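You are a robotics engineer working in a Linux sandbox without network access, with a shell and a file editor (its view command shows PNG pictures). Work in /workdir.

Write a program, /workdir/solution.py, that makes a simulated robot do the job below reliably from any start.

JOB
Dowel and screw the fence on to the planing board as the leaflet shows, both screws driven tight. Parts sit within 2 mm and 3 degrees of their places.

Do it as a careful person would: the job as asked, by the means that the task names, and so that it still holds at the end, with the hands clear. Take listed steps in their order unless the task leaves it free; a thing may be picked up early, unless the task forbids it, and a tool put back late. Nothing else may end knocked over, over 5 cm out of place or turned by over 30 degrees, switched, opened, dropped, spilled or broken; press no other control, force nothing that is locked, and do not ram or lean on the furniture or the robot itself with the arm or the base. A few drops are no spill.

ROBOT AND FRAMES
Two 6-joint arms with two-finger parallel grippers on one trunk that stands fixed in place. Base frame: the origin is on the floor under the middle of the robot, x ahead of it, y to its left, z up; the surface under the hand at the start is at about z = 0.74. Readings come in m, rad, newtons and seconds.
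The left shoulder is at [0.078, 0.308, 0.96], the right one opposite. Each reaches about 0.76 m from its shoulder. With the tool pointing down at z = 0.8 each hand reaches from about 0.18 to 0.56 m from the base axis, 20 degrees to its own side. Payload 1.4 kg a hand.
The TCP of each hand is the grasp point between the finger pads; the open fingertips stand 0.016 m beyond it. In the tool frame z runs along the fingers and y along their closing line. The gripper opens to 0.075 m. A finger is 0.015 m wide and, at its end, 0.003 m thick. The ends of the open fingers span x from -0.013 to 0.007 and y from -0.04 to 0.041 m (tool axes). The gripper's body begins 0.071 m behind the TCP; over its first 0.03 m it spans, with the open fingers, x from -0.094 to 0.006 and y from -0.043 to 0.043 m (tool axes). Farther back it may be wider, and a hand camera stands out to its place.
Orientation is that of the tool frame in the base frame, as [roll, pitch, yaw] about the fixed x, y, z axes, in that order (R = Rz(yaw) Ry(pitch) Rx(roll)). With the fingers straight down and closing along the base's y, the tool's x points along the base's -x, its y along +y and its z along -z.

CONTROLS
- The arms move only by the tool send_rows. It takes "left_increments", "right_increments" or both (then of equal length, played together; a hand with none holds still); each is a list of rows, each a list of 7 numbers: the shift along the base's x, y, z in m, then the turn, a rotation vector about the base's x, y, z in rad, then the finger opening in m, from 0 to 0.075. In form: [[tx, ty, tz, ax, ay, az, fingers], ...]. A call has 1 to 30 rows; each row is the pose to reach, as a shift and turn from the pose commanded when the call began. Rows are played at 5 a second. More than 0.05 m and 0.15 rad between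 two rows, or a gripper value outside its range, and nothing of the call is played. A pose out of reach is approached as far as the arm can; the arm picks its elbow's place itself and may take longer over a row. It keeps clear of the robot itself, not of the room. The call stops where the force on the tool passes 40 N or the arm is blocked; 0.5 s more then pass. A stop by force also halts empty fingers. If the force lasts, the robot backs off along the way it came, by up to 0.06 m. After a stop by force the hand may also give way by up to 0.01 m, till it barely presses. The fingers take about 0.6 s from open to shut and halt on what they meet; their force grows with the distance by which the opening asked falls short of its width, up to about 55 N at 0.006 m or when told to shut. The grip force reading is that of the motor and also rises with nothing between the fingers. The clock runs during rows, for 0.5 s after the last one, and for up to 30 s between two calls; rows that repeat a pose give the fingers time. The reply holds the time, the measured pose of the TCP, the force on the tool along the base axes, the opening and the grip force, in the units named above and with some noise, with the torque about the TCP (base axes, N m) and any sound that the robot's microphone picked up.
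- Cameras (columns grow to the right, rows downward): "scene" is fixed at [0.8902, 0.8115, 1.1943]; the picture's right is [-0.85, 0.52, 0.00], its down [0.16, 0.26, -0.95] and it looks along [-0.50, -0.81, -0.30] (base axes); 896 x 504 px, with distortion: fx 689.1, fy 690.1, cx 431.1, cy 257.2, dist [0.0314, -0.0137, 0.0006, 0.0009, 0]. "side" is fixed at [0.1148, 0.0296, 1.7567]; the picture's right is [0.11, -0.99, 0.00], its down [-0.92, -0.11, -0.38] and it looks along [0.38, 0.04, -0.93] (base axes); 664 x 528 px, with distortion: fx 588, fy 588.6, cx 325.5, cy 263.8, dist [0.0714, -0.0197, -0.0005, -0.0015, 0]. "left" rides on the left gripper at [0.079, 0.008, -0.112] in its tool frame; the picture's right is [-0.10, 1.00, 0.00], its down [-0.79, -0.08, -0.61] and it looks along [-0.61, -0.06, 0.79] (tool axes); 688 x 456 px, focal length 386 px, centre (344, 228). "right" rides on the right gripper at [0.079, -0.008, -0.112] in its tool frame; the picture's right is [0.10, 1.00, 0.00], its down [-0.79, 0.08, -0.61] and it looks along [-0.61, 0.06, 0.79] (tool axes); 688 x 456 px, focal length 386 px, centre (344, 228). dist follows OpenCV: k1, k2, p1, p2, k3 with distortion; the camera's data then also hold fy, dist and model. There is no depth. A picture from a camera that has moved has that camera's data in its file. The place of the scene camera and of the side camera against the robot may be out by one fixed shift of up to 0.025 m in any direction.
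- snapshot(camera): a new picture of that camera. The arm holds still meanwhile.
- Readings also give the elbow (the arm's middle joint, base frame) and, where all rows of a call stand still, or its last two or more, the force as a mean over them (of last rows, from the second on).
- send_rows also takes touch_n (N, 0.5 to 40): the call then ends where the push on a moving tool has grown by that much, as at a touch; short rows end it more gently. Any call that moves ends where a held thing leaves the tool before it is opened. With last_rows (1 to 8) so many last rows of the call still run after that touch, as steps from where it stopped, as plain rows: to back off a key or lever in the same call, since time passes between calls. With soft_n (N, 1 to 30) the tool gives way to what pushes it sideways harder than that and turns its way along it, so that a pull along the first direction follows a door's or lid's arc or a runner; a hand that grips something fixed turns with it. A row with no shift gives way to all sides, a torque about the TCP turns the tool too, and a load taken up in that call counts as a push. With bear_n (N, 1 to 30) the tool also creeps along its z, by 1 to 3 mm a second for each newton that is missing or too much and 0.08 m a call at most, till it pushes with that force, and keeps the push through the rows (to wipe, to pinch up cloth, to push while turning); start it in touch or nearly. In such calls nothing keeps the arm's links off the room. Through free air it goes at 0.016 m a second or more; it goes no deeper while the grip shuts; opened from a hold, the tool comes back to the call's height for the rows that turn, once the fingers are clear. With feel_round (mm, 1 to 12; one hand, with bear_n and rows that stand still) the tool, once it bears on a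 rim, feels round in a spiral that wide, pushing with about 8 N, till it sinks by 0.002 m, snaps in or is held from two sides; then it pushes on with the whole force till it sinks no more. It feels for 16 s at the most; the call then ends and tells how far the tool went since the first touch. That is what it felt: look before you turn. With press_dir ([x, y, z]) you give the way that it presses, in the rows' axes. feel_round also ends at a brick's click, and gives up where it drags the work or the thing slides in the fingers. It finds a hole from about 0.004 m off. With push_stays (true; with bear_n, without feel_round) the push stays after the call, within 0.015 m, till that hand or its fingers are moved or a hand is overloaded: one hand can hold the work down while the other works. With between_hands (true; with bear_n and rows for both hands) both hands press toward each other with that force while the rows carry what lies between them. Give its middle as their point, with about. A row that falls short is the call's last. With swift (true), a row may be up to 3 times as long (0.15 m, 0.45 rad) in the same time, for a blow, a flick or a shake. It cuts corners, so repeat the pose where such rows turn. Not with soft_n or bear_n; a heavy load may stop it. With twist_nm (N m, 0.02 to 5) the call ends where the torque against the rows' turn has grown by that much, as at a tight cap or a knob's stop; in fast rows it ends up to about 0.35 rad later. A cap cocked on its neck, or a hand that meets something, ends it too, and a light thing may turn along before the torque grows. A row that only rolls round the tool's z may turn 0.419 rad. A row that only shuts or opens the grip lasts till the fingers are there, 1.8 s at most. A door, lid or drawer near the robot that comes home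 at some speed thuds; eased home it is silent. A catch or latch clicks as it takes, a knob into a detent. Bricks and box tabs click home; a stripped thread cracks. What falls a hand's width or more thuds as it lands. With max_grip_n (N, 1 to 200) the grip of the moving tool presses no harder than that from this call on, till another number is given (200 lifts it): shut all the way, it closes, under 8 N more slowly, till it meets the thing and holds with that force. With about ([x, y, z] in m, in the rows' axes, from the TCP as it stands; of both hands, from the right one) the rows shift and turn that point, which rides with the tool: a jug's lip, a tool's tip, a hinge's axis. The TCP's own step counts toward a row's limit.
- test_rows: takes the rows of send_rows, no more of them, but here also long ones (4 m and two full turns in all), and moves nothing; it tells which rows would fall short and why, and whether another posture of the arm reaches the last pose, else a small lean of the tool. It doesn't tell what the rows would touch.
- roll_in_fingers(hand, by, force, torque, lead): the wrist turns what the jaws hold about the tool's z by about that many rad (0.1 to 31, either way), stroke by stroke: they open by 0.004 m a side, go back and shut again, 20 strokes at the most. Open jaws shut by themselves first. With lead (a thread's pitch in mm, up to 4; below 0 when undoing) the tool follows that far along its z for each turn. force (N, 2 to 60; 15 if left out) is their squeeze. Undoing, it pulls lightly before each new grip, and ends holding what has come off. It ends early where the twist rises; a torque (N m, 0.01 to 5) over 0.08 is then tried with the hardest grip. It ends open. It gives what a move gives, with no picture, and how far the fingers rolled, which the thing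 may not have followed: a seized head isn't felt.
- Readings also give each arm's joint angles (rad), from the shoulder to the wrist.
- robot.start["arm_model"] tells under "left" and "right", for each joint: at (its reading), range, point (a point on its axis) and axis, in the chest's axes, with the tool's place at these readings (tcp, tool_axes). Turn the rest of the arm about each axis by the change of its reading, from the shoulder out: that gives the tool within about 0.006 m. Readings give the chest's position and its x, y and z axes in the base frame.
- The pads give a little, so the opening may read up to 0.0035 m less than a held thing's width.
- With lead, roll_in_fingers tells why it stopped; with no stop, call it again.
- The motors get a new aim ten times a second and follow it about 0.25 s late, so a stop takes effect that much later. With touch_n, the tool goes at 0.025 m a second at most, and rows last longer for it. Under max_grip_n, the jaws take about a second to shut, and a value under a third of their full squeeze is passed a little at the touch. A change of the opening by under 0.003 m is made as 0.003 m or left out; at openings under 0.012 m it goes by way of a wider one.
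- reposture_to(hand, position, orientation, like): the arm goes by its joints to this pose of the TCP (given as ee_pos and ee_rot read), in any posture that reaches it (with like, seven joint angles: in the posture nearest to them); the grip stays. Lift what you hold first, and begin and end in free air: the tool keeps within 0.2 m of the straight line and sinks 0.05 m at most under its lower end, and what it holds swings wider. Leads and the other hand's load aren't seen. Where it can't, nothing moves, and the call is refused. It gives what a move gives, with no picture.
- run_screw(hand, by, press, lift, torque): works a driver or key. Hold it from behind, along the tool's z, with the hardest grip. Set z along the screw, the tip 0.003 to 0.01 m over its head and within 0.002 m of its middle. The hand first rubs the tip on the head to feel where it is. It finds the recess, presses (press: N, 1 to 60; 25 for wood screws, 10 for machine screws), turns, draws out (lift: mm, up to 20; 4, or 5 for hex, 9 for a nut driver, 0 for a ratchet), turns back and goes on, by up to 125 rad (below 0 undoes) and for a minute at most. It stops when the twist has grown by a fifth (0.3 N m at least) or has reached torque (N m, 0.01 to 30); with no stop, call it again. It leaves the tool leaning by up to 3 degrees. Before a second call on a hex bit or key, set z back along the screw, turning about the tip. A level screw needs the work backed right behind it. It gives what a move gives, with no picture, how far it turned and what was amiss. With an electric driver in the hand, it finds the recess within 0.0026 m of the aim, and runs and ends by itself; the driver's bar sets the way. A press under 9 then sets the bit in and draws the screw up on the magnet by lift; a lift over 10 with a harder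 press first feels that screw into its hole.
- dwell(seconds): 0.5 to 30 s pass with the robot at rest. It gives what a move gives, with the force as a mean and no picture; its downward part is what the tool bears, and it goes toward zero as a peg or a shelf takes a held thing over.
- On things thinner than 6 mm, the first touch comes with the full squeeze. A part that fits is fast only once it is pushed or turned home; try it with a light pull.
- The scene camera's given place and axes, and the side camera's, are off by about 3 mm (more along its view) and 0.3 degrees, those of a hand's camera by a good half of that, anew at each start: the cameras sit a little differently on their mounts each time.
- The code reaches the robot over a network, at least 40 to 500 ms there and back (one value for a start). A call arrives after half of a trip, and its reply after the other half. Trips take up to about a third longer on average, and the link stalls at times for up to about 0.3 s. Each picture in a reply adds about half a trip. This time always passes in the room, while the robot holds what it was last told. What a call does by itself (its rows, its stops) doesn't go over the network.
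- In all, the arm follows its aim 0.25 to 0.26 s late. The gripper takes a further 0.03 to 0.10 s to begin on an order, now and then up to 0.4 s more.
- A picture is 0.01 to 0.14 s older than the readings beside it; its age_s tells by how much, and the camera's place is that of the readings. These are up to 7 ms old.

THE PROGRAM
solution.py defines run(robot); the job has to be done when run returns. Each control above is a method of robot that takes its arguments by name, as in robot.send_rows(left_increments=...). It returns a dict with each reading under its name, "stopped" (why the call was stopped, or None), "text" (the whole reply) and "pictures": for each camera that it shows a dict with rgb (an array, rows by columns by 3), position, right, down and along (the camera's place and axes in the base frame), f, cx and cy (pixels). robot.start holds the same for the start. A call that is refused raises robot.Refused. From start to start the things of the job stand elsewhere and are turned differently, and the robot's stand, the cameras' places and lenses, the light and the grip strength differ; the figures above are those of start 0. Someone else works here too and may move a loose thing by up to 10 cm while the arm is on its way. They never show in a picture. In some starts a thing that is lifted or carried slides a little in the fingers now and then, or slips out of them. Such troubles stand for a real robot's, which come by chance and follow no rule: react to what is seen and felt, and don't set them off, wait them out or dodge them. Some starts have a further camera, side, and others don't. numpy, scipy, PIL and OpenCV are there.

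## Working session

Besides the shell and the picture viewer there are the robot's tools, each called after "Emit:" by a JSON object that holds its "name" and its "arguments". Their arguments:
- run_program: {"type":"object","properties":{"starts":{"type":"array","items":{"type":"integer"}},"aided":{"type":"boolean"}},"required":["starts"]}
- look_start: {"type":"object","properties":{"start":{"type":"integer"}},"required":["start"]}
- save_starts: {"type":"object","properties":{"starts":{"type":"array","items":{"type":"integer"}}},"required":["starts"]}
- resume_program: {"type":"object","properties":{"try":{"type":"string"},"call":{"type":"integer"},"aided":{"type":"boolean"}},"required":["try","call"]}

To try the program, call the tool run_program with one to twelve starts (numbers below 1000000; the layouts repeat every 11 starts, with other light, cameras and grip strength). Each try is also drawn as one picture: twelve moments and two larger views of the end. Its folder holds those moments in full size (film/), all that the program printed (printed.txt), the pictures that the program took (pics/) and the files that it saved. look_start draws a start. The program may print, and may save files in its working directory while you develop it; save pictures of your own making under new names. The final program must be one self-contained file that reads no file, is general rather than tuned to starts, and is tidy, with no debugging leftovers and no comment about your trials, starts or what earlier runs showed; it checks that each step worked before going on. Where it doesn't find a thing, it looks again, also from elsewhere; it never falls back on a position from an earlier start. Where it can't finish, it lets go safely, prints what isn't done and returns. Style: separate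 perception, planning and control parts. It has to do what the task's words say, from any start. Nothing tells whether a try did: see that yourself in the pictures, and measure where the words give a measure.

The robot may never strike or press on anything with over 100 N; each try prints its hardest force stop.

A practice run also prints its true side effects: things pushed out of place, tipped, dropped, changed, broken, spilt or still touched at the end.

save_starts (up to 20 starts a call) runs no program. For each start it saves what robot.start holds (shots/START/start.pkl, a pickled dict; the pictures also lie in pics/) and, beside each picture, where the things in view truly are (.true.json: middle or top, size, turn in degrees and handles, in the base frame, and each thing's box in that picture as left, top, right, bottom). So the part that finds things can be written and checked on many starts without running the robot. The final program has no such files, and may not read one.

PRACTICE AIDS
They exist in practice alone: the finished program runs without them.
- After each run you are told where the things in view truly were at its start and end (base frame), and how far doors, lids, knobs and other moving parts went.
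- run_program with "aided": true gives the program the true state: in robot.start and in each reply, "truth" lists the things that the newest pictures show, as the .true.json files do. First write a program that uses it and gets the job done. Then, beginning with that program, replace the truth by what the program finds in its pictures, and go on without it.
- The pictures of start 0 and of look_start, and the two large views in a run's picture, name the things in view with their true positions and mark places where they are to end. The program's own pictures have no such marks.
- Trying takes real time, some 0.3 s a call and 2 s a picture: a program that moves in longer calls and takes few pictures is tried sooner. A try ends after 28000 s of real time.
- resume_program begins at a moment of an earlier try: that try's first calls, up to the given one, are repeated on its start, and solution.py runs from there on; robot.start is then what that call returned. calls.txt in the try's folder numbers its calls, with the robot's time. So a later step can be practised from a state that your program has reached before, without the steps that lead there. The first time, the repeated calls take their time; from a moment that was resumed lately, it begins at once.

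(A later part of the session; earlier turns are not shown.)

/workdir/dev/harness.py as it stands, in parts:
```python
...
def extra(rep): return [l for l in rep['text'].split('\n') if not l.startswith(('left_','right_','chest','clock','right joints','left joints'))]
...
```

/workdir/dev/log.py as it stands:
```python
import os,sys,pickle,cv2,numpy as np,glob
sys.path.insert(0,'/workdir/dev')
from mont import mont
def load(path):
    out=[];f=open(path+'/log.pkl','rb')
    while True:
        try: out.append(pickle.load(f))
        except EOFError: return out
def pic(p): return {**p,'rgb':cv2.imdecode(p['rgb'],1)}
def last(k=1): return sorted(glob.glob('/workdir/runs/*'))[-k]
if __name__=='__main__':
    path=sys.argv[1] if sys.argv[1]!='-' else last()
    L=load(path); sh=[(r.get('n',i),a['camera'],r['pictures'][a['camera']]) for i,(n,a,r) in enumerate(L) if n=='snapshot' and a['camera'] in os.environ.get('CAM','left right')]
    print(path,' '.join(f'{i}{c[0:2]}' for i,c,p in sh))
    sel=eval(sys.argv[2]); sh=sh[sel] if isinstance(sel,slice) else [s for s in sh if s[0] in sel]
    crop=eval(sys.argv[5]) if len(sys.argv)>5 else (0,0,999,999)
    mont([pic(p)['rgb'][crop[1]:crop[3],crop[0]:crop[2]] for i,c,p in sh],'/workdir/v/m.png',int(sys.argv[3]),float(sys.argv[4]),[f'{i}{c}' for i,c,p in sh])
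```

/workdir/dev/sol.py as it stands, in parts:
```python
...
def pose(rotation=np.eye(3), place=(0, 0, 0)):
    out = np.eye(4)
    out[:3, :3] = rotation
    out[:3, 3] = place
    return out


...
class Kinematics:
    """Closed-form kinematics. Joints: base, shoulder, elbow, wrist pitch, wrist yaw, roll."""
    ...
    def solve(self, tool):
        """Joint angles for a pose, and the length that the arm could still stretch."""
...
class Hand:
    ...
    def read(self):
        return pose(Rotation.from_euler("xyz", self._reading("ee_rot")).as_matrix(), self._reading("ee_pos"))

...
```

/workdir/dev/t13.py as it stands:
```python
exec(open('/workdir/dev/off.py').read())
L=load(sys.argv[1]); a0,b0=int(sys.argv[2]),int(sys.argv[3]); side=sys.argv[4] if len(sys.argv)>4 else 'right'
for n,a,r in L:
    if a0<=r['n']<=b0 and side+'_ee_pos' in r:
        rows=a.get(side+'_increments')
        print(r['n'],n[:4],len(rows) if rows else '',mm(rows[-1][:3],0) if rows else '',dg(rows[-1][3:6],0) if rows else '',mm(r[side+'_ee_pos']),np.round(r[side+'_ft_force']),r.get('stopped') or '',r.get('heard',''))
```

View /workdir/v/m.png

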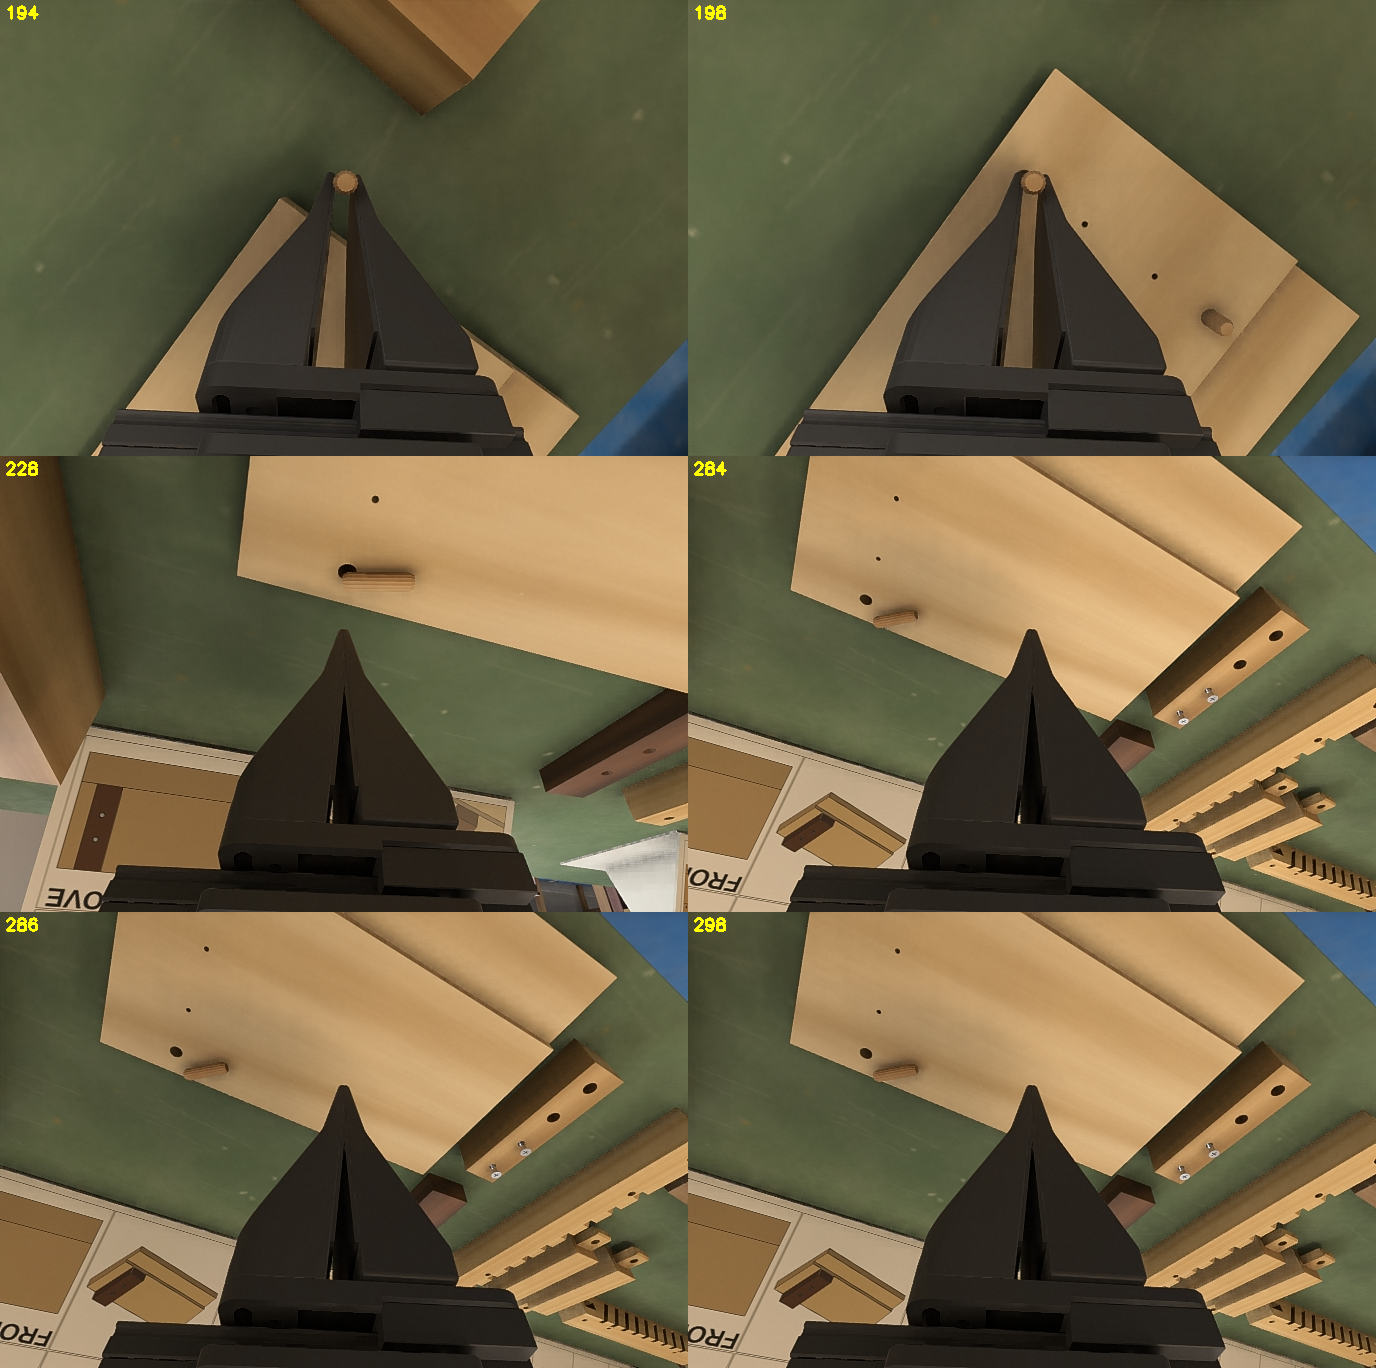

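```bash
cd /workdir && cat > dev/t41.py <<'E'
import glob,re
for f in sorted(glob.glob('/workdir/runs/0[4-9]*/notes.txt')):
    L=open(f,errors='ignore').read().split('\n'); cur=[]; 
    for i,l in enumerate(L):
        m=re.match(r'(\d+) peck (\d+) (\d+) (-?[\d.]+)$',l)
        if m:
            if m[3]=='3': cur=[]
            cur.append(float(m[4])); att=m[2]
        m=re.match(r'(\d+) home (-?[\d.]+) off',l)
        if m and cur:
            print(f.split('/')[-2],m[1],att,cur,'first',m[2]); cur=[]
E
python3 dev/t41.py; grep -n "def match_dowel" -A32 src/22_things.py
```

```text
056_start47 96 0 [3.4, 4.7, 5.0] first 11.0
056_start47 221 2 [3.8, 4.9, 4.8] first 12.0
056_start48 107 0 [2.7, 7.2] first 12.2
056_start48 224 0 [2.2, 5.1, 8.8] first 7.5
056_start49 103 0 [2.6, 4.4, 5.6] first 8.2
056_start49 193 0 [2.5, 4.6, 7.0] first 10.1
056_start50 117 0 [2.8, 4.1, 4.4] first 8.9
056_start50 207 0 [3.7, 5.5] first 10.3
056_start51 101 0 [2.9, 3.4, 4.5] first 10.1
056_start51 202 0 [5.1, 6.7] first 11.2
056_start52 106 1 [4.7, 6.6] first 11.2
056_start52 211 0 [3.3, 4.6, 5.4] first 7.6
056_start53 106 0 [2.9, 4.4, 7.0] first 10.5
056_start53 267 0 [3.4, 6.6] first 10.7
056_start54 115 2 [2.5, 2.6, 3.7] first 12.3
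056_start54 275 0 [2.5, 4.5, 6.0] first 8.4
056_start55 100 0 [4.9, 8.7] first 10.9
056_start55 201 0 [3.5, 7.6] first 10.7
056_start56 97 0 [2.3, 4.7, 6.0] first 9.2
056_start56 193 0 [1.2, 3.0, 5.1] first 8.6
056_start57 103 0 [1.9, 2.4, 3.1] first 10.0
056_start57 201 0 [2.9, 3.2, 2.2] first 12.1
063_start58 113 1 [3.7, 5.2, 6.7] first 9.5
063_start58 219 0 [3.5, 7.5] first 10.3
063_start59 94 0 [2.2, 2.4, 3.9] first 9.9
063_start59 194 0 [4.0, 5.8] first 10.5
063_start60 109 0 [2.9, 5.1, 5.4] first 11.5
063_start60 211 0 [3.6, 5.1, 5.2] first 11.5
063_start61 115 0 [2.5, 3.0, 4.9] first 10.5
063_start61 236 0 [2.6, 3.0, 4.4] first 7.1
063_start62 113 1 [3.9, 6.8] first 11.5
063_start62 241 0 [3.3, 4.0, 3.8] first -9.7
063_start63 97 0 [2.4, 2.6, 3.8] first 10.0
063_start63 203 0 [2.2, 4.5, 5.3] first 11.5
063_start64 97 0 [2.7, 4.6, 6.3] first 9.6
063_start64 203 0 [2.3, 5.3, 6.0] first 9.2
063_start65 106 0 [2.8, 3.4, 3.6] first 12.6
063_start66 99 0 [3.6, 4.9, 6.7] first 11.4
063_start66 223 0 [3.9, 8.2] first 11.4
063_start67 104 0 [4.0, 5.7] first 11.0
063_start67 221 0 [2.5, 6.8] first 10.4
063_start68 150 5 [3.2, 3.6, 3.3] first 13.0
063_start68 261 0 [3.2, 2.6, 2.6] first 5.2
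265:def match_dowel(view, light, frame):
266-    """The pose near a given one at which a dowel's shading matches the log brightness best, and how well it does."""
267-    def detail(image):
268-        image = image.astype(np.float32)
269-        return cv2.GaussianBlur(image, (0, 0), 1) - cv2.GaussianBlur(image, (0, 0), 7)
270-
271-    cell, margin, matches = 0.0005, 20, []
272-    grid = np.stack(np.mgrid[-70:71, -46:47], -1) * cell
273-    for turn in np.arange(-20, 21, 2) * DEG:
274-        turned = frame @ pose(rot_z(turn))
275-        seen = sample(light, view.project(apply(turned, np.pad(grid, ((0, 0), (0, 0), (0, 1))))))
276-        shading = detail(dowel_shading(grid, unit(apply(inverse(turned), view.camera[:3, 3]))))
277-        scores = cv2.matchTemplate(detail(seen), shading[margin:-margin, margin:-margin], cv2.TM_CCOEFF_NORMED)
278-        shift = cell * (np.array(np.unravel_index(np.argmax(scores), scores.shape)) - margin)
279-        matches.append((scores.max(), turned @ pose(place=(*shift, 0))))
280-    return max(matches, key=lambda match: match[0])
281-
282-
283-def dowel_on_bed(view, bed, filled):
284-    """The pose of a dowel that lies on the bed, or None. Wood on wood shows only by its shading."""
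285-    cell = 0.001
286-    half = (BED_SIZE[:2] / 2 / cell).astype(int)
287-    grid = np.stack(np.mgrid[-half[0]:half[0] + 1, -half[1]:half[1] + 1], -1) * cell
288-    level = np.where(grid[..., :1] < BED_STEP, BED_REBATE, BED_SIZE[2]) + DOWEL_RADIUS
289-    pixels = view.project(apply(bed, np.concatenate([grid, level], -1)))
290-    usable = view.shows(pixels) & (sample(view.timber.astype(np.float32), pixels) > 0.5)
291-    for hole in filled:
292-        usable &= np.linalg.norm(grid - DOWEL_HOLES[hole, :2], axis=-1) > 0.014
293-    rims = view.project(apply(bed, BED.shape.points[BED.shape.rim]))
294-    holes = grow(np.any([view.outline(rim) for rim in np.split(rims, (12, 24, 30))], 0), 2)
295-    light = np.log(cv2.inpaint(view.rgb[..., 1].astype(np.uint8), holes.astype(np.uint8), 3, cv2.INPAINT_TELEA) + np.float32(6))
296-    flat = sample(light, pixels)
297-    flat[~usable] = np.median(flat[usable]) if usable.any() else 0
```

```bash
cd /workdir && W=170 dev/n runs/063_start65 | grep -v -e " bed [0-9]" | tail -42; python3 dev/t13.py runs/063_start65 150 313 | cut -c1-170 | awk 'NR<=45 || NR>=112'
```

```text
80 off [-0.2 -0.4 -2.5]
81 peck 0 3 2.8
82 peck 0 7 3.4
83 peck 0 11 3.6
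93 datum 1.6
106 home 12.6 off [1.2 0.2] 38
116 home 5.8 off [-0.5 1] 38
132 home 1.1 off [-0.1 -0.4] 38
141 home 0.3 off [-0.4 -0.3] 38
143 CHECKPOINT dowel1
143 clock 238.5
143 dowel [716.3 -76.9 744] right cost 5.29
145 seen [7 4.9 0] 0.99
149 TROUBLE the right arm's move was cut short (stopped in row 2 (right hand): the force on the tool passed its limit at 40 N (the readings are from after the stop); the 
160 dowel [719.9 -74.6 744] right cost 5.29
162 seen [0 0 0] 0.0
182 nearer [-2.3 -2.3 1.7]
183 take right height 1.8 width 6.6
203 put 11.1
209 match 0.9 [0.9, 0.08, 0.3] 0.28
209 on bed [6.4 27.1 28] 8.0
228 take right height 10.4 width 0
231 TROUBLE the grip missed take:2077 < _take_upright:2231 < fit:2177 < persist:2738
243 match 0.79 [0.79] 0.25
243 on bed [5.5 26.6 28] 8.0
262 take right height 7.4 width 0
265 TROUBLE the grip missed take:2077 < _take_upright:2231 < fit:2177 < persist:2738
277 match 0.77 [0.77] 0.25
277 on bed [5.4 27.1 28] 8.0
296 take right height 9.9 width 0
299 TROUBLE the grip missed take:2077 < _take_upright:2231 < fit:2177 < persist:2738
308 TROUBLE the right arm's move was cut short (out of reach) play:1765 < follow:1792 < look_at:1954 < survey:2003 < recover:2183
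308 CHECKPOINT dowel2
308 clock 568.5 ['dowel 2']
308 CHECKPOINT thefence
308 clock 568.5 ['dowel 2', 'the fence']
308 CHECKPOINT screw1
308 clock 568.5 ['dowel 2', 'the fence', 'screw 1']
308 CHECKPOINT screw2
308 clock 568.5 ['dowel 2', 'the fence', 'screw 1', 'screw 2']
309 TROUBLE the right arm's move was cut short (out of reach) play:1765 < line:1801 < lift:1885 < free:2119 < withdraw:2130
310 TROUBLE the right arm's move was cut short (out of reach) play:1765 < line:1801 < lift:1885 < free:2119 < withdraw:2130
150 send 6 [ 1. -1. 59.] [ 0. -0. -0.] [703.4 -68.7 800. ] [-4. -1. -2.]  
151 send 20 [-391. -307.  189.] [-17.  40. -39.] [ 331.7 -373.1 1023.7] [ 2. -0.  4.]  
152 send    [ 327.5 -372.6 1018.7] [ 1. -1.  0.]  
154 send    [ 327.4 -372.6 1018.6] [1. 1. 1.]  
156 send    [ 327.3 -372.7 1018.6] [1. 1. 0.]  
157 send 19 [259. 273. -58.] [  4. -17.  20.] [585.6 -99.6 964.4] [1. 0. 2.]  
159 send 9 [-146.  -22.   30.] [-8. 19.  4.] [ 439.3 -123.   986.5] [2. 0. 1.]  
161 send 17 [ 288.   59. -162.] [ 26. -42.  16.] [725.5 -60.2 830.9] [-8. -2.  0.]  
163 send 8 [  0.  -5. -28.] [-0.  0. -0.] [725.3 -66.4 798.7] [ 9.  3. -2.]  
164 send 5 [-6. -1. -9.] [-0.  2. -1.] [721.5 -68.3 795.6] [-8. -1.  2.]  
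165 send 5 [-6.  6. -6.] [-0.  0.  1.] [714.4 -65.2 781.2] [ 0.  0. -0.]  
166 send 3 [ 4. -6. -3.] [ 0.  0. -1.] [718.  -68.  786.1] [-2.  0. -1.]  
167 send 4 [-2. -1. -5.] [-0.  0.  1.] [716.1 -68.3 778.9] [-1.  0.  0.]  
168 send 2 [-3.  5. -3.] [ 0.  1. -0.] [714.6 -65.6 775.6] [1. 0. 0.]  
169 send 2 [-1. -4. -0.] [-0.  0.  1.] [711.9 -68.7 773.4] [-9. -2.  2.]  
170 send 1 [ 3. -2. -1.] [ 0. -0. -1.] [715.3 -66.  775.5] [ 6.  2. -1.]  
171 send 2 [-3. -0. -1.] [-1.  0.  1.] [711.4 -70.2 771.5] [-9. -2.  3.]  
172 send 1 [3. 0. 2.] [ 1. -0. -1.] [715.1 -69.5 778.1] [-1. -0. -0.]  
173 send 3 [1. 1. 2.] [-0. -1.  1.] [718.3 -69.7 779.9] [-7. -2.  2.]  
174 send 7 [ -4.   2. -14.] [ 0.  1. -0.] [716.  -69.3 767.8] [ 4.  1. -1.]  
175 send 2 [-6. -6. -7.] [-1.  2. -0.] [713.  -69.2 767.7] [2. 1. 2.]  
176 send 3 [ 9.  5. 18.] [ 1. -3.  0.] [714.3 -68.1 770.5] [-4.  0. -0.]  
177 send 2 [ 0.  0. 11.] [-0. -0. -0.] [713.9 -68.7 778. ] [ 6.  2. -2.]  
178 send 2 [-0. -5.  3.] [-1. -0.  0.] [713.9 -71.  784.8] [ 3.  1. -0.]  
179 send 3 [ -4.  -1. -16.] [-0.  1.  0.] [713.6 -71.8 780. ] [-1.  0.  0.]  
180 send 2 [-2.  2. -1.] [-0.  0.  0.] [711.5 -71.6 775.4] [ 8.  2. -1.]  
181 send 6 [ 2.  3. -4.] [ 1. -0. -0.] [713.6 -69.2 769.8] [-3. -1.  1.]  
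182 send 2 [ -9.  -5. -11.] [-1.  3. -0.] [710.4 -70.6 768.2] [ 7.  3. -0.]  
183 send 8 [0. 0. 0.] [0. 0. 0.] [708.2 -71.7 767.2] [-4.  1. -0.]  
184 send 2 [ 7.  2. 16.] [ 1. -2.  0.] [709.2 -69.8 769.4] [ 8.  2. -1.]  
185 send 5 [ 3.  1. 41.] [-0. -1.  0.] [712.1 -73.  807.3] [-6. -2.  1.]  
186 send 13 [-248.  -81.   34.] [  2.  -0. -53.] [ 462.8 -153.3  842.4] [ 2. -0. -1.]  
187 send 7 [ -2.  -1. -27.] [ 0.  0. -0.] [ 463.1 -152.   822.6] [-1.  0.  2.]  
188 send 6 [-6. -1. -9.] [1. 1. 0.] [ 457.5 -153.2  812.8] [ 0. -0.  0.]  
189 send 5 [-3. -0. -6.] [1. 1. 0.] [ 453.9 -153.8  807.1] [ 0. -0. -0.]  
190 send 4 [-1.  1. -1.] [1. 0. 0.] [ 453.9 -153.3  805.7] [-1. -0.  1.]  
191 send 4 [-0. -0. -0.] [ 0.  0. -0.] [ 452.4 -153.7  804.3] [-0. -0.  0.]  
192 send 3 [ 0. -1.  0.] [-1. -0.  0.] [ 453.3 -154.5  804.7] [2. 2. 0.]  
193 send 3 [-1. -1. -1.] [ 0.  0. -1.] [ 450.8 -154.9  802.8] [ 1. -0.  0.]  
194 send 4 [ 2.  1. -4.] [ 0. -1. -0.] [ 453.9 -154.8  800.1] [-0.  0.  0.]  
195 send 4 [-1.  3.  0.] [-1. -0.  1.] [ 453.2 -152.7  800.5] [-1.  0.  0.]  
196 send 4 [ 2. -3.  0.] [ 1. -0. -1.] [ 454.4 -154.8  800.1] [-0.  0.  0.]  
197 send 4 [-3.  3. -1.] [-1.  1.  1.] [ 452.6 -152.9  799. ] [-1. -1.  1.]  
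198 send 4 [ 4. -3.  2.] [ 1. -1. -1.] [ 455.1 -154.2  800.4] [ 0. -0.  0.]  
199 send 4 [-2.  4. -0.] [-1.  0.  1.] [ 454.7 -151.7  801. ] [1. 0. 0.]  
276 send 9 [  27.  -97. -117.] [ -0. -12.  20.] [ 457.5 -187.   871.6] [ 1.  1. -1.]  
278 send 10 [ 14.  32. -27.] [  5. -42. -18.] [ 473.  -156.5  845.2] [ 2.  1. -1.]  
279 send 8 [ -2.  -1. -27.] [ 0.  0. -0.] [ 471.6 -155.5  822.8] [0. 0. 1.]  
280 send 6 [-6. -1. -9.] [1. 1. 0.] [ 466.  -155.1  815.3] [-1.  0.  0.]  
281 send 5 [-3. -1. -6.] [0. 1. 0.] [ 462.3 -155.5  808.5] [-1. -0.  2.]  
282 send 4 [-0.  0. -0.] [1. 0. 0.] [ 461.9 -155.5  808.5] [-1.  0.  0.]  
283 send 4 [-0.  0.  0.] [ 0. -0.  0.] [ 462.2 -155.5  808. ] [-0.  0.  1.]  
284 send 4 [-0. -0. -0.] [0. 0. 0.] [ 462.5 -154.4  809. ] [ 0. -0. -0.]  
285 send 4 [-1. -1. -2.] [-0.  1. -0.] [ 460.  -157.2  805.2] [-1. -1. -0.]  
286 send 4 [3. 4. 3.] [ 0. -1.  0.] [ 463.3 -153.2  809.8] [-1. -0.  0.]  
287 send 5 [-2. -5. -8.] [-1.  0. -0.] [ 461.2 -157.7  801.9] [-2. -1.  2.]  
288 send 4 [1. 6. 1.] [1. 0. 0.] [ 461.3 -154.5  801.6] [-1. -1. -2.]  
289 send 4 [-1. -4. -0.] [-1. -0.  0.] [ 461.6 -156.8  802.9] [-1. -0. -2.]  
290 send 4 [2. 3. 1.] [ 1.  0. -0.] [ 462.6 -153.7  803.2] [-1. -1.  0.]  
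291 send 4 [-1. -6. -1.] [-1. -0. -0.] [ 461.5 -156.8  801.1] [0. 1. 2.]  
292 send 4 [1. 4. 1.] [ 1. -0. -0.] [ 461.8 -154.3  802.4] [-0.  0.  0.]  
293 send 4 [-1. -4. -1.] [-1. -0.  0.] [ 462.7 -157.1  803. ] [-0.  0.  1.]  
294 send 4 [0. 6. 0.] [1. 0. 0.] [ 462.5 -153.4  802.4] [-0. -1.  0.]  
295 send 9 [ -2.  -7. -10.] [-1. -0. -0.] [ 461.7 -158.1  793. ] [1. 1. 1.]  
296 send 2 [-6.  1.  4.] [-1.  2.  0.] [ 453.8 -159.7  793.4] [ 1.  1. -2.]  
297 send 4 [0. 0. 0.] [0. 0. 0.] [ 453.8 -159.7  793.2] [ 1.  0. -1.]  
298 send 2 [ 5.  0. 11.] [ 0. -2. -0.] [ 457.6 -159.4  802.4] [ 1.  0. -0.]  
299 send 6 [ 8. -0. 46.] [ 0. -1. -0.] [ 465.6 -158.1  847.6] [-0.  1. -0.]  
300 send 14 [-142. -214.  166.] [-3. 47.  5.] [ 324.8 -371.5 1015. ] [-0. -0. -0.]  
301 send    [ 324.9 -371.6 1015.2] [-0. -0.  0.]  
303 send    [ 324.9 -371.6 1015.3] [-0.  1. -0.]  
305 send    [ 324.9 -371.7 1015.4] [-1. -1. -0.]  
306 send 18 [ 213.  228. -101.] [-3.  1. 80.] [ 553.9 -142.   920.9] [-6. -3. -2.]  
308 send 8 [-51. -86.  40.] [19. -4.  5.] [ 586.8 -129.6  936.7] [ 1.  2. -1.]  
309 send 5 [-25.  -9.  32.] [-1.  2.  0.] [ 560.3 -141.5  956.6] [4. 2. 0.]  
310 send 5 [-1. -2. 31.] [ 1. -2.  0.] [ 556.2 -144.3  983.3] [ 1.  1. -1.]  
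311 send 5 [ 1. -1. 30.] [ 1. -3.  0.] [ 551.9 -145.6 1014.2] [1. 0. 0.]  
312 send 15 [-240. -231.  -25.] [  7.  19. -82.] [ 291.  -382.5  987.9] [1. 0. 1.]  
```

```bash
cd /workdir && python3 dev/t13.py runs/063_start65 140 152 | cut -c1-170;  python3 dev/t13.py runs/063_start65 199 232 | cut -c1-170; cat src/10_arm.py; grep -a "^30[5-9]\|^31[01]" runs/063_start65/calls.txt | cut -c1-250
```

```text
140 send 3 [ 1. -2. -1.] [ 0. -0. -1.] [ 418.2 -267.1  797.7] [-0.  1.  5.]  
141 send 1 [-7. -1. -1.] [-1.  2.  0.] [ 418.1 -267.7  797.7] [0. 0. 5.]  
142 send 2 [8. 1. 8.] [ 0. -2.  0.] [ 418.2 -266.5  798.5] [ 0. -1.  2.]  
143 send 5 [ 1.  0. 39.] [-0. -0.  0.] [ 417.8 -266.7  832.8] [-0. -0. -1.]  
144 send 17 [289. 197. -37.] [ 14. -36.  35.] [711.6 -72.6 807.1] [ 7.  2. -2.]  
146 send 5 [  4.   8. -26.] [-0.  0.  2.] [719.8 -63.6 790.2] [-6. -2.  2.]  
147 send 3 [-1. -2. -4.] [-0.  1. -0.] [711.6 -65.  767.1] [ 7.  2. -2.]  
148 send 2 [ 6.  0. 14.] [ 1. -1. -1.] [715.1 -64.2 778.5] [-7. -2.  2.]  
149 send 2 [ -2.  -0. -15.] [-1.  0.  1.] [714.7 -64.7 768.2] [-4. -2.  2.] stopped in row 2 (right hand): the force on the tool passed its limit at 40 N (the readings ar
150 send 6 [ 1. -1. 59.] [ 0. -0. -0.] [703.4 -68.7 800. ] [-4. -1. -2.]  
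151 send 20 [-391. -307.  189.] [-17.  40. -39.] [ 331.7 -373.1 1023.7] [ 2. -0.  4.]  
152 send    [ 327.5 -372.6 1018.7] [ 1. -1.  0.]  
199 send 4 [-2.  4. -0.] [-1.  0.  1.] [ 454.7 -151.7  801. ] [1. 0. 0.]  
200 send 4 [ 2. -4.  0.] [ 1. -0. -1.] [ 456.  -153.8  801.8] [-0.  0.  1.]  
201 send 4 [-4.  3. -2.] [-1.  1.  1.] [ 452.3 -152.6  799.4] [0. 1. 0.]  
202 send 9 [ 3. -3. -7.] [ 1. -1. -1.] [ 454.1 -154.4  791.3] [-1.  1.  3.]  
203 send 2 [-6.  0.  6.] [-1.  2.  1.] [ 446.5 -156.5  792.9] [1. 1. 1.]  
204 send 2 [0. 0. 0.] [0. 0. 0.] [ 446.9 -156.3  793.5] [ 0. -1. -1.]  
205 send 4 [0. 0. 0.] [0. 0. 0.] [ 446.5 -156.3  793.2] [ 0.  0. -0.]  
206 send 2 [ 6.  1. 11.] [-0. -2. -1.] [ 452.3 -156.   803.6] [ 1. -1. -0.]  
207 send 6 [10. -0. 47.] [ 0. -2. -1.] [ 462.7 -154.9  850.3] [-0.  0. -1.]  
208 send 23 [  33. -131.  -23.] [-5. 66. 26.] [ 507.8 -285.3  831.2] [ 2. -0. -0.]  
210 send 20 [-20. 129.  16.] [  9. -72. -16.] [ 476.6 -157.9  845.1] [1. 0. 0.]  
211 send 8 [ -2.  -3. -27.] [ 0.  0. -1.] [ 475.6 -158.7  822.6] [-0.  0.  1.]  
212 send 6 [-5. -1. -9.] [1. 1. 0.] [ 471.8 -159.4  815.1] [1. 0. 0.]  
213 send 5 [-4. -1. -6.] [0. 1. 0.] [ 468.2 -161.   809. ] [-0.  1.  2.]  
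214 send 4 [-1.  1. -0.] [1. 0. 0.] [ 467.6 -159.1  807.8] [-1.  0.  2.]  
215 send 4 [-1.  0. -0.] [0. 0. 0.] [ 466.1 -160.4  806.9] [0. 0. 1.]  
216 send 4 [2. 2. 2.] [ 0. -0.  0.] [ 467.  -159.2  808.9] [-1. -0.  0.]  
217 send 4 [-3.  2. -1.] [-0.  0.  0.] [ 466.  -157.3  808.6] [1. 1. 1.]  
218 send 4 [ 2. -4.  0.] [ 0. -0. -1.] [ 466.7 -160.3  809. ] [-0. -0.  1.]  
219 send 5 [ 2.  6. -3.] [ 0. -1.  1.] [ 467.8 -156.2  803.7] [-0. -1. -1.]  
220 send 4 [-4. -8. -5.] [-1.  1. -0.] [ 464.9 -161.1  799.7] [ 1. -0.  0.]  
221 send 4 [6. 5. 5.] [ 1. -1. -0.] [ 468.6 -157.1  804.4] [ 1. -0.  1.]  
222 send 4 [-6. -5. -5.] [-1.  1. -0.] [ 464.6 -160.8  800. ] [-0.  1.  1.]  
223 send 4 [5. 3. 4.] [-0. -1.  1.] [ 467.4 -159.9  802. ] [-2. -1.  2.]  
224 send 3 [-6. -0. -4.] [ 0.  1. -0.] [ 463.8 -159.5  799.3] [-0. -0. -1.]  
225 send 4 [ 7. -1.  5.] [-0. -1.  0.] [ 468.5 -160.   804.5] [-0.  0.  0.]  
226 send 4 [-5.  3. -2.] [1. 0. 0.] [ 466.8 -157.5  804.6] [-0.  1.  0.]  
227 send 11 [ 5. -4. -7.] [-1. -0. -0.] [ 469.3 -161.   794.3] [-0. -0.  1.]  
228 send 2 [-10.  -1.   3.] [-1.  2.  0.] [ 459.6 -163.   793.9] [ 1.  1. -2.]  
229 send 4 [0. 0. 0.] [0. 0. 0.] [ 459.5 -162.9  793.7] [ 0. -0. -2.]  
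230 send 2 [ 6.  1. 10.] [ 0. -2. -0.] [ 463.5 -162.3  802.8] [-1. -1. -1.]  
231 send 6 [ 8. -0. 46.] [ 0. -1. -0.] [ 472.4 -160.3  850.3] [ 0. -0. -3.]  
232 send 14 [-149. -211.  165.] [-3. 47.  5.] [ 326.5 -372.5 1016.1] [-1.  1. -3.]  

# =============================================================================
# The arm's model: kinematics, and what separates the true pose from the reading
# =============================================================================

# The hand in the tool frame. A finger is given slice by slice: z, thickness, far x. Its near side is flat.
FINGER = np.array([[0.0175, 0.0014, 0.003], [0.0160, 0.0028, -0.002], [-0.009, 0.006, -0.026],
                   [-0.034, 0.017, -0.052], [-0.052, 0.024, -0.072], [-0.070, 0.025, -0.094]])
FINGER_NEAR = 0.0065
FINGERTIP = np.array([FINGER_NEAR, 0.0, 0.016])
FINGER_END = np.array([0.004, 0.0, 0.0175])
PALM = -0.060
CAMERA = np.array([0.079, 0.0, -0.112])


class Kinematics:
    """Closed-form kinematics. Joints: base, shoulder, elbow, wrist pitch, wrist yaw, roll."""

    TOOL = np.array([[0.0, 0, 1], [0, 1, 0], [-1, 0, 0]])
    MASSES = (1.5, 1.0, 0.5, 1.0)

    def __init__(self, model, chest):
        used = [0, 1, 3, 4, 5, 6]
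        rest = np.array([0, 0, np.pi / 2, 0, np.pi / 2, 0])
        at, limits, points, axes = (np.array(model[k], float)[used] for k in ("at", "range", "point", "axis"))
        chain, joints = pose(place=chest), []
        for turn, point, axis in zip(rest - at, points, unit(axes)):
            joints.append(apply(chain, point))
            chain = chain @ turn_about(point, rot_exp(axis * turn))
        tcp = apply(chain, model["tcp"])
        self.base = np.r_[joints[0][:2], joints[1][2]]
        self.shoulder = joints[1][0] - joints[0][0]
        self.upper = joints[2][2] - joints[1][2]
        self.fore = (joints[3] - joints[2])[[0, 2]]
        self.straight = np.arctan2(self.fore[1], self.fore[0]) + 0.03
        self.wrist = joints[4][0] - joints[3][0]
        self.hand = np.array([joints[3][2] - tcp[2], 0, tcp[0] - joints[4][0]])
        sense = np.sign(axes[0][2])
        limits[4] = np.pi / 2 - limits[4]
        limits = np.sort(limits * np.array([sense, 1, 1, 1, sense, sense])[:, None])
        self.low, self.high = limits.T

    def chain(self, q):
        """The tool's pose, and a point and an axis for each joint."""
        turn = rot_z(q[0])
        slope = q[1] + q[2] - np.pi / 2
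        pitched = turn @ rot_y(slope + q[3])
        shoulder = self.base + turn[:, 0] * self.shoulder
        elbow = shoulder + turn @ rot_y(q[1])[:, 2] * self.upper
        wrist = elbow + turn @ rot_y(slope) @ [self.fore[0], 0, self.fore[1]]
        centre = wrist + pitched[:, 0] * self.wrist
        rotation = pitched @ rot_z(q[4]) @ rot_x(q[5]) @ self.TOOL
        points = np.array([self.base, shoulder, elbow, wrist, centre, centre])
        axes = np.array([UP, turn[:, 1], turn[:, 1], turn[:, 1], pitched[:, 2], rotation[:, 2]])
        return pose(rotation, centre + rotation @ self.hand), points, axes

    def forward(self, q):
        return self.chain(q)[0]

    def solve(self, tool):
        """Joint angles for a pose, and the length that the arm could still stretch."""
        centre = tool[:3, 3] - tool[:3, :3] @ self.hand - self.base
        azimuth = np.arctan2(centre[1], centre[0])
        m = rot_z(-azimuth) @ tool[:3, :3] @ self.TOOL.T
        pitch = np.arctan2(-m[2, 0], m[0, 0])
        x = np.hypot(centre[0], centre[1]) - self.shoulder - self.wrist * np.cos(pitch)
        z = centre[2] + self.wrist * np.sin(pitch)
        a, b, span = self.upper, np.hypot(*self.fore), np.hypot(x, z)
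        bend = np.arccos(min(1, max(-1, (span ** 2 - a * a - b * b) / (2 * a * b))))
        shoulder = np.pi / 2 - np.arctan2(z, x) - np.arctan2(b * np.sin(bend), a + b * np.cos(bend))
        elbow = bend + np.arctan2(self.fore[1], self.fore[0])
        q = np.array([azimuth, shoulder, elbow, pitch - shoulder - elbow + np.pi / 2,
                      np.arcsin(min(1, max(-1, m[1, 0]))), np.arctan2(-m[1, 2], m[1, 1])])
        return q, a + b - span

    def joints(self, tool):
        return self.solve(tool)[0]

    def margin(self, q):
        """How far the joints are from their stops."""
        return min(np.min(q - self.low), np.min(self.high - q))

    def weight_torques(self, q):
        """What the arm's own weight does to each joint."""
        _, points, axes = self.chain(q)
        centres = [(points[1] + points[2]) / 2, (points[2] + points[3]) / 2, points[4], points[4] + 0.055 * axes[5]]
        carried = np.array(self.MASSES) * (np.array([1, 2, 3, 5]) >= np.arange(6)[:, None])
        lever = carried @ np.array(centres) - carried.sum(1)[:, None] * points
        return 9.81 * (axes[:, 1] * lever[:, 0] - axes[:, 0] * lever[:, 1])

    def load_torques(self, q, loads):
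        """What loads do to each joint. A load is a force in the base's axes and its point in the tool frame."""
        tool, points, axes = self.chain(q)
        return sum((np.sum(np.cross(apply(tool, point) - points, force) * axes, 1) for force, point in loads), np.zeros(6))


class Posture:
    """An arm's state: the joints' readings, where each stands in its play, and the loads on the tool."""

    def __init__(self, side, joints, slack, loads=()):
        self.side, self.joints, self.slack, self.loads = side, joints, slack, loads


class Calibration:
    """Estimates what separates each tool's true pose from its reading, from sightings of the bed and the fingertips.

    An arm's terms are its base's shift and turn, its wrist's offsets and sag, and its camera's shift and turn.
    """

    BASE, WRIST, SAG, MOUNT = slice(0, 6), slice(6, 9), slice(9, 11), slice(11, 17)
    MEAN = np.r_[np.zeros(9), 0.5 * DEG, 0.33 * DEG, np.zeros(6)]
    SPREAD = np.r_[[0.0045] * 3, [0.5 * DEG] * 3, [1.5 * DEG] * 3, [0.15 * DEG] * 2, [0.0015] * 3, [0.15 * DEG] * 3]
    ARM_SAG = np.array([0.025, 0.13]) * DEG
    PLAY = 0.15 * DEG
    NOISE = spread(0.0006, 0.08 * DEG)

    def __init__(self, kinematics):
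        self.kinematics = kinematics
        self.terms = {side: self.MEAN.copy() for side in kinematics}
        self.marks = []
        self.sightings = []
        self.fingertips = {}
        self.bench_colours = {}
        self.misfit = 0.0

    def _torques(self, posture):
        arm = self.kinematics[posture.side]
        return arm.weight_torques(posture.joints) + arm.load_torques(posture.joints, posture.loads)

    def _bend(self, slack, torques, terms):
        """True angles less readings. A joint under torque lies at that end of its play."""
        leaning = np.clip(torques / 0.12, -1, 1)
        play = leaning * self.PLAY + (1 - np.abs(leaning)) * slack
        return play + np.r_[0, self.ARM_SAG, terms[self.SAG], 0] * torques + np.r_[0, 0, 0, terms[self.WRIST]]

    def _base(self, side, terms):
        point = self.kinematics[side].base
        return pose(place=point) @ twist_exp(terms[self.BASE]) @ pose(place=-point)

    def _true(self, posture, torques, terms):
        bent = posture.joints + self._bend(posture.slack, torques, terms)
        return self._base(posture.side, terms) @ self.kinematics[posture.side].forward(bent)

    def true(self, posture):
        """Where the tool truly is."""
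        return self._true(posture, self._torques(posture), self.terms[posture.side])

    def base(self, side):
        return self._base(side, self.terms[side])

    def nominal(self, side, true):
        """A true pose as seen from the arm's own base."""
        return inverse(self.base(side)) @ true

    def joints(self, side, true, slack=np.zeros(6), loads=()):
        """The readings at which the tool truly has this pose."""
        terms = self.terms[side]
        bent = self.kinematics[side].joints(self.nominal(side, true))
        return bent - self._bend(slack, self._torques(Posture(side, bent, slack, loads)), terms)

    def room(self, side, true):
        """How far inside the workspace a true pose lies, in m; 0.1 rad to a joint's stop counts as 0.01."""
        arm = self.kinematics[side]
        q, stretch = arm.solve(self.nominal(side, true))
        q[3:] -= self.terms[side][self.WRIST]
        return min(stretch, 0.1 * arm.margin(q))

    def mount(self, side, given):
        return given @ twist_exp(self.terms[side][self.MOUNT])

    def count(self, side):
        return sum(sighting[0].side == side for sighting in self.sightings)

    def add_fingertips(self, view, pixel):
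        self.fingertips[view.side] = (view.given_mount, (pixel - view.centre) / view.focal)
        self._take(self._solve(self.sightings, self.marks))

    def add_bed(self, view, fit):
        """Takes in a fit of the bed and gives the bed's pose. Where the fit can't be reconciled, the bed was moved."""
        covariance = np.linalg.inv(fit.information + np.linalg.inv(spread(0.1, 0.5))) + self.NOISE
        sighting = (view.posture, self._torques(view.posture), view.given_mount, inverse(view.mount) @ fit.in_tool,
                    np.linalg.inv(np.linalg.cholesky(covariance)))
        elsewhere = self.marks + [np.r_[fit.world[:2, 3], yaw_of(fit.world)]]
        options = []
        for marks, penalty in ((self.marks, 0), (elsewhere, 35)):
            if marks and not (options and options[0][0] < self.misfit + 35):
                sightings = self.sightings + [(*sighting, len(marks) - 1)]
                found = self._solve(sightings, marks)
                options.append((2 * found.cost + penalty, sightings, found))
        _, self.sightings, found = min(options, key=lambda option: option[0])
        self._take(found)
        return flat_pose(*self.marks[-1])

    def _unpack(self, x):
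        count = 2 * len(self.MEAN)
        return dict(zip(self.kinematics, x[:count].reshape(2, -1))), x[count:].reshape(-1, 3)

    def _take(self, found):
        self.terms, marks = self._unpack(found.x)
        self.marks, self.misfit = list(marks), 2 * found.cost

    def _solve(self, sightings, guesses):
        def residuals(x):
            terms, marks = self._unpack(x)
            out = [(values - self.MEAN) / self.SPREAD for values in terms.values()]
            out.append((marks.ravel() - np.ravel(guesses)) / 0.5)
            for side, (given, ray) in self.fingertips.items():
                tip = apply(inverse(given @ twist_exp(terms[side][self.MOUNT])), FINGERTIP)
                out.append((tip[:2] / tip[2] - ray) / (0.002, 0.004))
            for posture, torques, given, seen, weight, mark in sightings:
                own = terms[posture.side]
                bed = given @ twist_exp(own[self.MOUNT]) @ seen
                error = weight @ twist_log(bed @ inverse(flat_pose(*marks[mark])) @ self._true(posture, torques, own))
                out.append(error / (1 + error @ error / 50) ** 0.25)
            return np.concatenate(out)

        start = np.r_[np.ravel(list(self.terms.values())), np.ravel(guesses)]
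        return least_squares(residuals, start, x_scale=0.01, method="lm", ftol=1e-3, xtol=1e-5)
305 561.8 s send_rows
306 566.4 s send_rows
307 566.7 s snapshot
308 568.5 s send_rows
309 570.1 s send_rows
310 572.0 s send_rows
311 573.8 s send_rows
```

```bash
cd /workdir && cat > dev/t42.py <<'E'
exec(open('/workdir/dev/off.py').read())
run=sys.argv[1]; ns=[int(a) for a in sys.argv[2:]]
L=load(run); S=L[0][2]; kin={s:Kinematics(S['arm_model'][s],S['chest position']) for s in ('left','right')}
print(kin['right'].low,kin['right'].high)
for n,a,r in L:
    if r['n'] in ns:
        side='left' if 'left_increments' in a else 'right'
        T=pose(Rotation.from_euler('xyz',r[side+'_ee_rot']).as_matrix(),r[side+'_ee_pos'])
        print(r['n'],n,side,'q',kin[side].solve(T),r[side+'_joint angles'],'\n   ',[l[:420] for l in extra(r)])
E
python3 dev/t42.py runs/063_start65 144 146 147 148 149 150 306 308 309 310 311;python3 dev/t42.py runs/056_start51 627 628 693 695
```

```text
[-2.5831 -1.5359  0.0349 -1.5359 -1.5359 -2.0595] [3.0194 2.0595 3.0543 1.5359 1.5359 2.0595]
144 send_rows right q (array([ 0.2611,  1.3269,  0.6698,  0.1955,  0.376 , -0.2303]), np.float64(0.011845881816343717)) [0.262, 1.326, 0.0, 0.67, 0.195, 1.196, -0.229] 
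    []
146 send_rows right q (array([ 0.2684,  1.4486,  0.5036,  0.2207,  0.3884, -0.2437]), np.float64(0.004460183969854481)) [0.269, 1.45, 0.0, 0.501, 0.223, 1.182, -0.244] 
    []
147 send_rows right q (array([ 0.2679,  1.5013,  0.4537,  0.272 ,  0.397 , -0.2488]), np.float64(0.0029322192510984335)) [0.267, 1.503, 0.0, 0.452, 0.274, 1.175, -0.25] 
    []
148 send_rows right q (array([ 0.2678,  1.4867,  0.4498,  0.2712,  0.3933, -0.2357]), np.float64(0.002826392994213389)) [0.267, 1.491, 0.0, 0.442, 0.274, 1.178, -0.236] 
    []
149 send_rows right q (array([ 0.2665,  1.5084,  0.4461,  0.255 ,  0.3986, -0.2427]), np.float64(0.0027274459843731336)) [0.267, 1.51, 0.0, 0.443, 0.257, 1.173, -0.243] 
    ['stops so far: 1, the hardest at 40 N', 'stopped in row 2 (right hand): the force on the tool passed its limit at 40 N (the readings are from after the stop); the commanded pose is now the measured one']
150 send_rows right q (array([ 0.265 ,  1.4178,  0.4651,  0.3907,  0.3993, -0.2425]), np.float64(0.003254343932213022)) [0.265, 1.421, 0.0, 0.461, 0.393, 1.171, -0.243] 
    ['stops so far: 1, the hardest at 40 N']
306 send_rows right q (array([ 0.3275,  1.0349,  0.4958,  1.4056,  0.1746, -1.0666]), np.float64(0.004201944565245697)) [0.328, 1.033, 0.0, 0.499, 1.403, 1.396, -1.065] 
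    ['stops so far: 1, the hardest at 40 N']
308 send_rows right q (array([ 0.3206,  1.0892,  0.351 ,  1.3527,  0.2066, -1.0907]), np.float64(0.0007893671338266017)) [0.319, 1.103, 0.0, 0.323, 1.367, 1.363, -1.091] 
    ['right hand out of reach, approached as far as the arm can: row 2 (row 2: joint 4 at its end (1 is at the shoulder); short by 0.018 m and 0.052 rad)', 'stops so far: 1, the hardest at 40 N']
309 send_rows right q (array([ 0.3142,  0.9773,  0.4713,  1.406 ,  0.2097, -1.0963]), np.float64(0.0034342479896352085)) [0.314, 0.981, 0.0, 0.463, 1.41, 1.361, -1.098] 
    ['right hand out of reach, approached as far as the arm can: row 4 (row 4: joint 4 at its end (1 is at the shoulder); short by 0.008 m and 0.017 rad)', 'stops so far: 1, the hardest at 40 N']
310 send_rows right q (array([ 0.311 ,  0.9219,  0.472 ,  1.4235,  0.2116, -1.0987]), np.float64(0.0034546268466090213)) [0.311, 0.92, 0.0, 0.475, 1.421, 1.36, -1.098] 
    ['right hand out of reach, approached as far as the arm can: row 5 (row 5: joint 4 at its end (1 is at the shoulder); short by 0.004 m and 0.0 rad)', 'stops so far: 1, the hardest at 40 N']
311 send_rows right q (array([ 0.312 ,  0.85  ,  0.489 ,  1.422 ,  0.2095, -1.1019]), np.float64(0.003981621952671155)) [0.311, 0.857, 0.0, 0.476, 1.429, 1.36, -1.103] 
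    ['stops so far: 1, the hardest at 40 N']
[-2.5831 -1.5359  0.0349 -1.5359 -1.5359 -2.0595] [3.0194 2.0595 3.0543 1.5359 1.5359 2.0595]
627 send_rows right q (array([ 0.0202,  1.0115,  0.6969,  1.5248,  1.078 , -1.6905]), np.float64(0.013391397864311205)) [0.019, 1.012, 0.0, 0.696, 1.525, 0.492, -1.691] 
    ['stops so far: 8, the hardest at 43 N']
628 send_rows right q (array([ 0.0213,  1.1441,  0.3442,  1.5346,  1.0817, -1.6852]), np.float64(0.0006970991984989183)) [0.021, 1.157, 0.0, 0.316, 1.55, 0.489, -1.686] 
    ['right hand out of reach, approached as far as the arm can: row 6 (row 6: joint 4 at its end (1 is at the shoulder); short by 0.008 m and 0.035 rad)', 'stops so far: 8, the hardest at 43 N']
693 send_rows right q (array([ 0.0383,  1.1954,  0.2402,  1.5577,  1.0668, -1.6141]), np.float64(-0.00024140044909437552)) [0.038, 1.155, 0.0, 0.321, 1.513, 0.504, -1.611] 
    ['stops so far: 8, the hardest at 43 N']
695 send_rows right q (array([ 0.0357,  1.179 ,  0.2402,  1.4995,  1.0447, -1.5698]), np.float64(-0.0001167831215506121)) [0.035, 1.159, 0.0, 0.279, 1.48, 0.525, -1.569] 
    ["right hand out of reach, approached as far as the arm can: row 2 (row 2: the arm can't take that pose from this posture; short by 0.014 m and 0.035 rad)", 'stops so far: 8, the hardest at 43 N']
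```

```bash
cd /workdir && W=170 dev/n runs/063_start68 | grep -v -e " bed [0-9]" | grep -a -A8 "CHECKPOINT dowel2"; echo; W=170 dev/n runs/063_start59 | grep -v -e " bed [0-9]" | awk '/CHECKPOINT dowel2/{f=1} /CHECKPOINT thefence/{f=0} f' | head -40; python3 dev/t33.py 063; sed -n 1,60p src/22_things.py
```

```text
319 CHECKPOINT dowel2
319 clock 477.6
319 fence cost 29.89
319 TROUBLE the fence can't be taken _take:2341 < _fetch:2378 < fit:2323 < persist:2738
329 fence cost 29.96
329 TROUBLE the fence can't be taken _take:2341 < _fetch:2378 < fit:2323 < persist:2738
339 fence cost 30.01
339 TROUBLE the fence can't be taken _take:2341 < _fetch:2378 < fit:2323 < persist:2738
349 fence cost 29.92

231 CHECKPOINT dowel2
231 clock 380.8
231 fence cost 1.37
234 TROUBLE the fence is no longer where it was _take:2345 < _fetch:2378 < fit:2323 < persist:2738
243 fence cost 2.79
246 fence left 1.4 104 116 [5.9 -3.7 0]
256 take left height 7.2 width 0
259 TROUBLE the grip missed take:2077 < _take:2349 < _fetch:2378 < fit:2323 < persist:2738
268 fence cost 2.66
271 fence left 1.6 101 115 [-4 -1.3 0]
281 TROUBLE the left arm's move was cut short (stopped in row 10 (left hand): the force on the tool passed its limit at 40 N (the readings are from after the stop); the c
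291 fence cost 2.59
294 fence left 1.6 105 115 [-1.9 -2.9 0]
300 take left height 2.4 width 39.5
308 put 3.3
317 fence right 0.0 90 95 [-0.1 -0.3 0]
320 take right height 0.0 width 39.5
327 held fence 69 73 [0 1.8 -1.3] [-0.04 -0.02 -0.32]
332 surface 1.7 [[2.4 -0.1 1.4]
 [2.4 -0.2 2.1]]
336 off [-0.2 0.4 -3.5] [-0.2 0.3 -3.5]
340 peck 0 [-3.8 -4.5 -5.5 -6.7] [-3.5 -3.9 -4.5 -5.4]
350 datum 1.3
358 datum 2.0
366 home 1 7.9 2.1 46
374 home 0 3.3 1.8 46
382 home 1 1.9 0.8 46
389 home 0 2.1 3.1 46
398 home 1 1.1 0.9 46
406 home 0 1.1 0.1 46
414 home 1 -0.2 1.4 54
421 home 0 -0.1 0.9 46
063_start58 
063_start59 
063_start60 
063_start61 
063_start62 
063_start63 
063_start64 
063_start65 
063_start66 
063_start67 
063_start68 


# =============================================================================
# Perception: the things of the job
# =============================================================================

# Each box has its frame's origin under its middle; a dowel's is in its middle, with x along it.
BED_SIZE = np.array([0.19, 0.26, 0.024])
BED_STEP, BED_REBATE = -0.045, 0.016
BED_TOP = TABLE + BED_SIZE[2]
FENCE_SIZE = np.array([0.14, 0.04, 0.022])
FENCE_SEAT = pose(place=(0.025, -0.085, BED_SIZE[2]))
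SCREW_HOLES = np.array([(-0.020, 0, FENCE_SIZE[2]), (0.020, 0, FENCE_SIZE[2])])
DOWEL_HOLES = apply(FENCE_SEAT, [(-0.053, 0, 0), (0.053, 0, 0)])
DOWEL_RADIUS, DOWEL_LENGTH, DOWEL_PROUD = 0.004, 0.030, 0.014
DOWEL_SIZE = np.array([DOWEL_LENGTH, 2 * DOWEL_RADIUS, 2 * DOWEL_RADIUS])
DOWEL_SKIN = np.array([(x * DOWEL_LENGTH, DOWEL_RADIUS * np.cos(a), DOWEL_RADIUS * np.sin(a))
                       for x in (-0.49, 0.49) for a in np.arange(12) * np.pi / 6])
STAND_SIZE = np.array([0.12, 0.03, 0.032])
STAND_HEADS = np.array([(0.015, 0, 0.041), (0.045, 0, 0.041)])
HEAD_RADIUS, THREAD_RADIUS, SCREW_BELOW = 0.004, 0.0015, 0.032
BLOCK_SIZE = np.array([0.19, 0.07, 0.07])
BLOCK_BIT = np.array([-0.0425, 0.0, 0.006])
# The driver's frame has its origin in the bit's tip and z up its shaft.
SHAFT_RADIUS, BIT_RADIUS, DRIVER_GRIP, DRIVER_WEIGHT = 0.003, 0.0023, 0.150, 3.2
DRIVER_SKIN = np.array([(radius * np.cos(a), radius * np.sin(a), z) for a in np.arange(4) * np.pi / 2
                        for z, radius in ((0, 0), (0.04, 0.003), (0.09, 0.02), (0.13, 0.025), (0.17, 0.025), (0.22, 0.025))])
RECESS = 0.003
PANEL = Shape()
PANEL.face((-0.0213, -0.013, 0.126), (-0.0213, 0.013, 0.190), (-1, 0, 0), 0.0012)
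PANEL.sharp = False


def bed_shape():
    shape = Shape()
    x, y, z = BED_SIZE * (0.5, 0.5, 1)
    shape.face((BED_STEP, -y, z), (x, y, z), UP)
    shape.face((-x, -y, BED_REBATE), (BED_STEP, y, BED_REBATE), UP, skip=[(1, 0, 0)])
    for sign in (-1, 1):
        shape.edge((sign * x, -y, 0), (sign * x, y, 0), (sign, 0, 0), -UP, 0.01)
        shape.edge((-x, sign * y, 0), (x, sign * y, 0), (0, sign, 0), -UP, 0.01)
    for centre in DOWEL_HOLES:
        shape.hole(centre, DOWEL_RADIUS)
    for centre in apply(FENCE_SEAT, SCREW_HOLES * (1, 1, 0)):
        shape.hole(centre, 0.00135, 6)
    return shape


def corners(frame, size):
    return apply(frame, np.array(list(itertools.product((-0.5, 0.5), (-0.5, 0.5), (0, 1)))) * size)


def box_skin(size):
    """Points over a box's foot and top."""
    return np.mgrid[-0.5:0.5:7j, -0.5:0.5:2j, 0:1:2j].reshape(3, -1).T * size


def outside_box(frame, size, points):
    """How far the nearest of the points is outside a box; below zero if it is inside."""
    return np.max(np.abs(apply(inverse(frame), points) - UP * size[2] / 2) - size / 2, 1).min()
```

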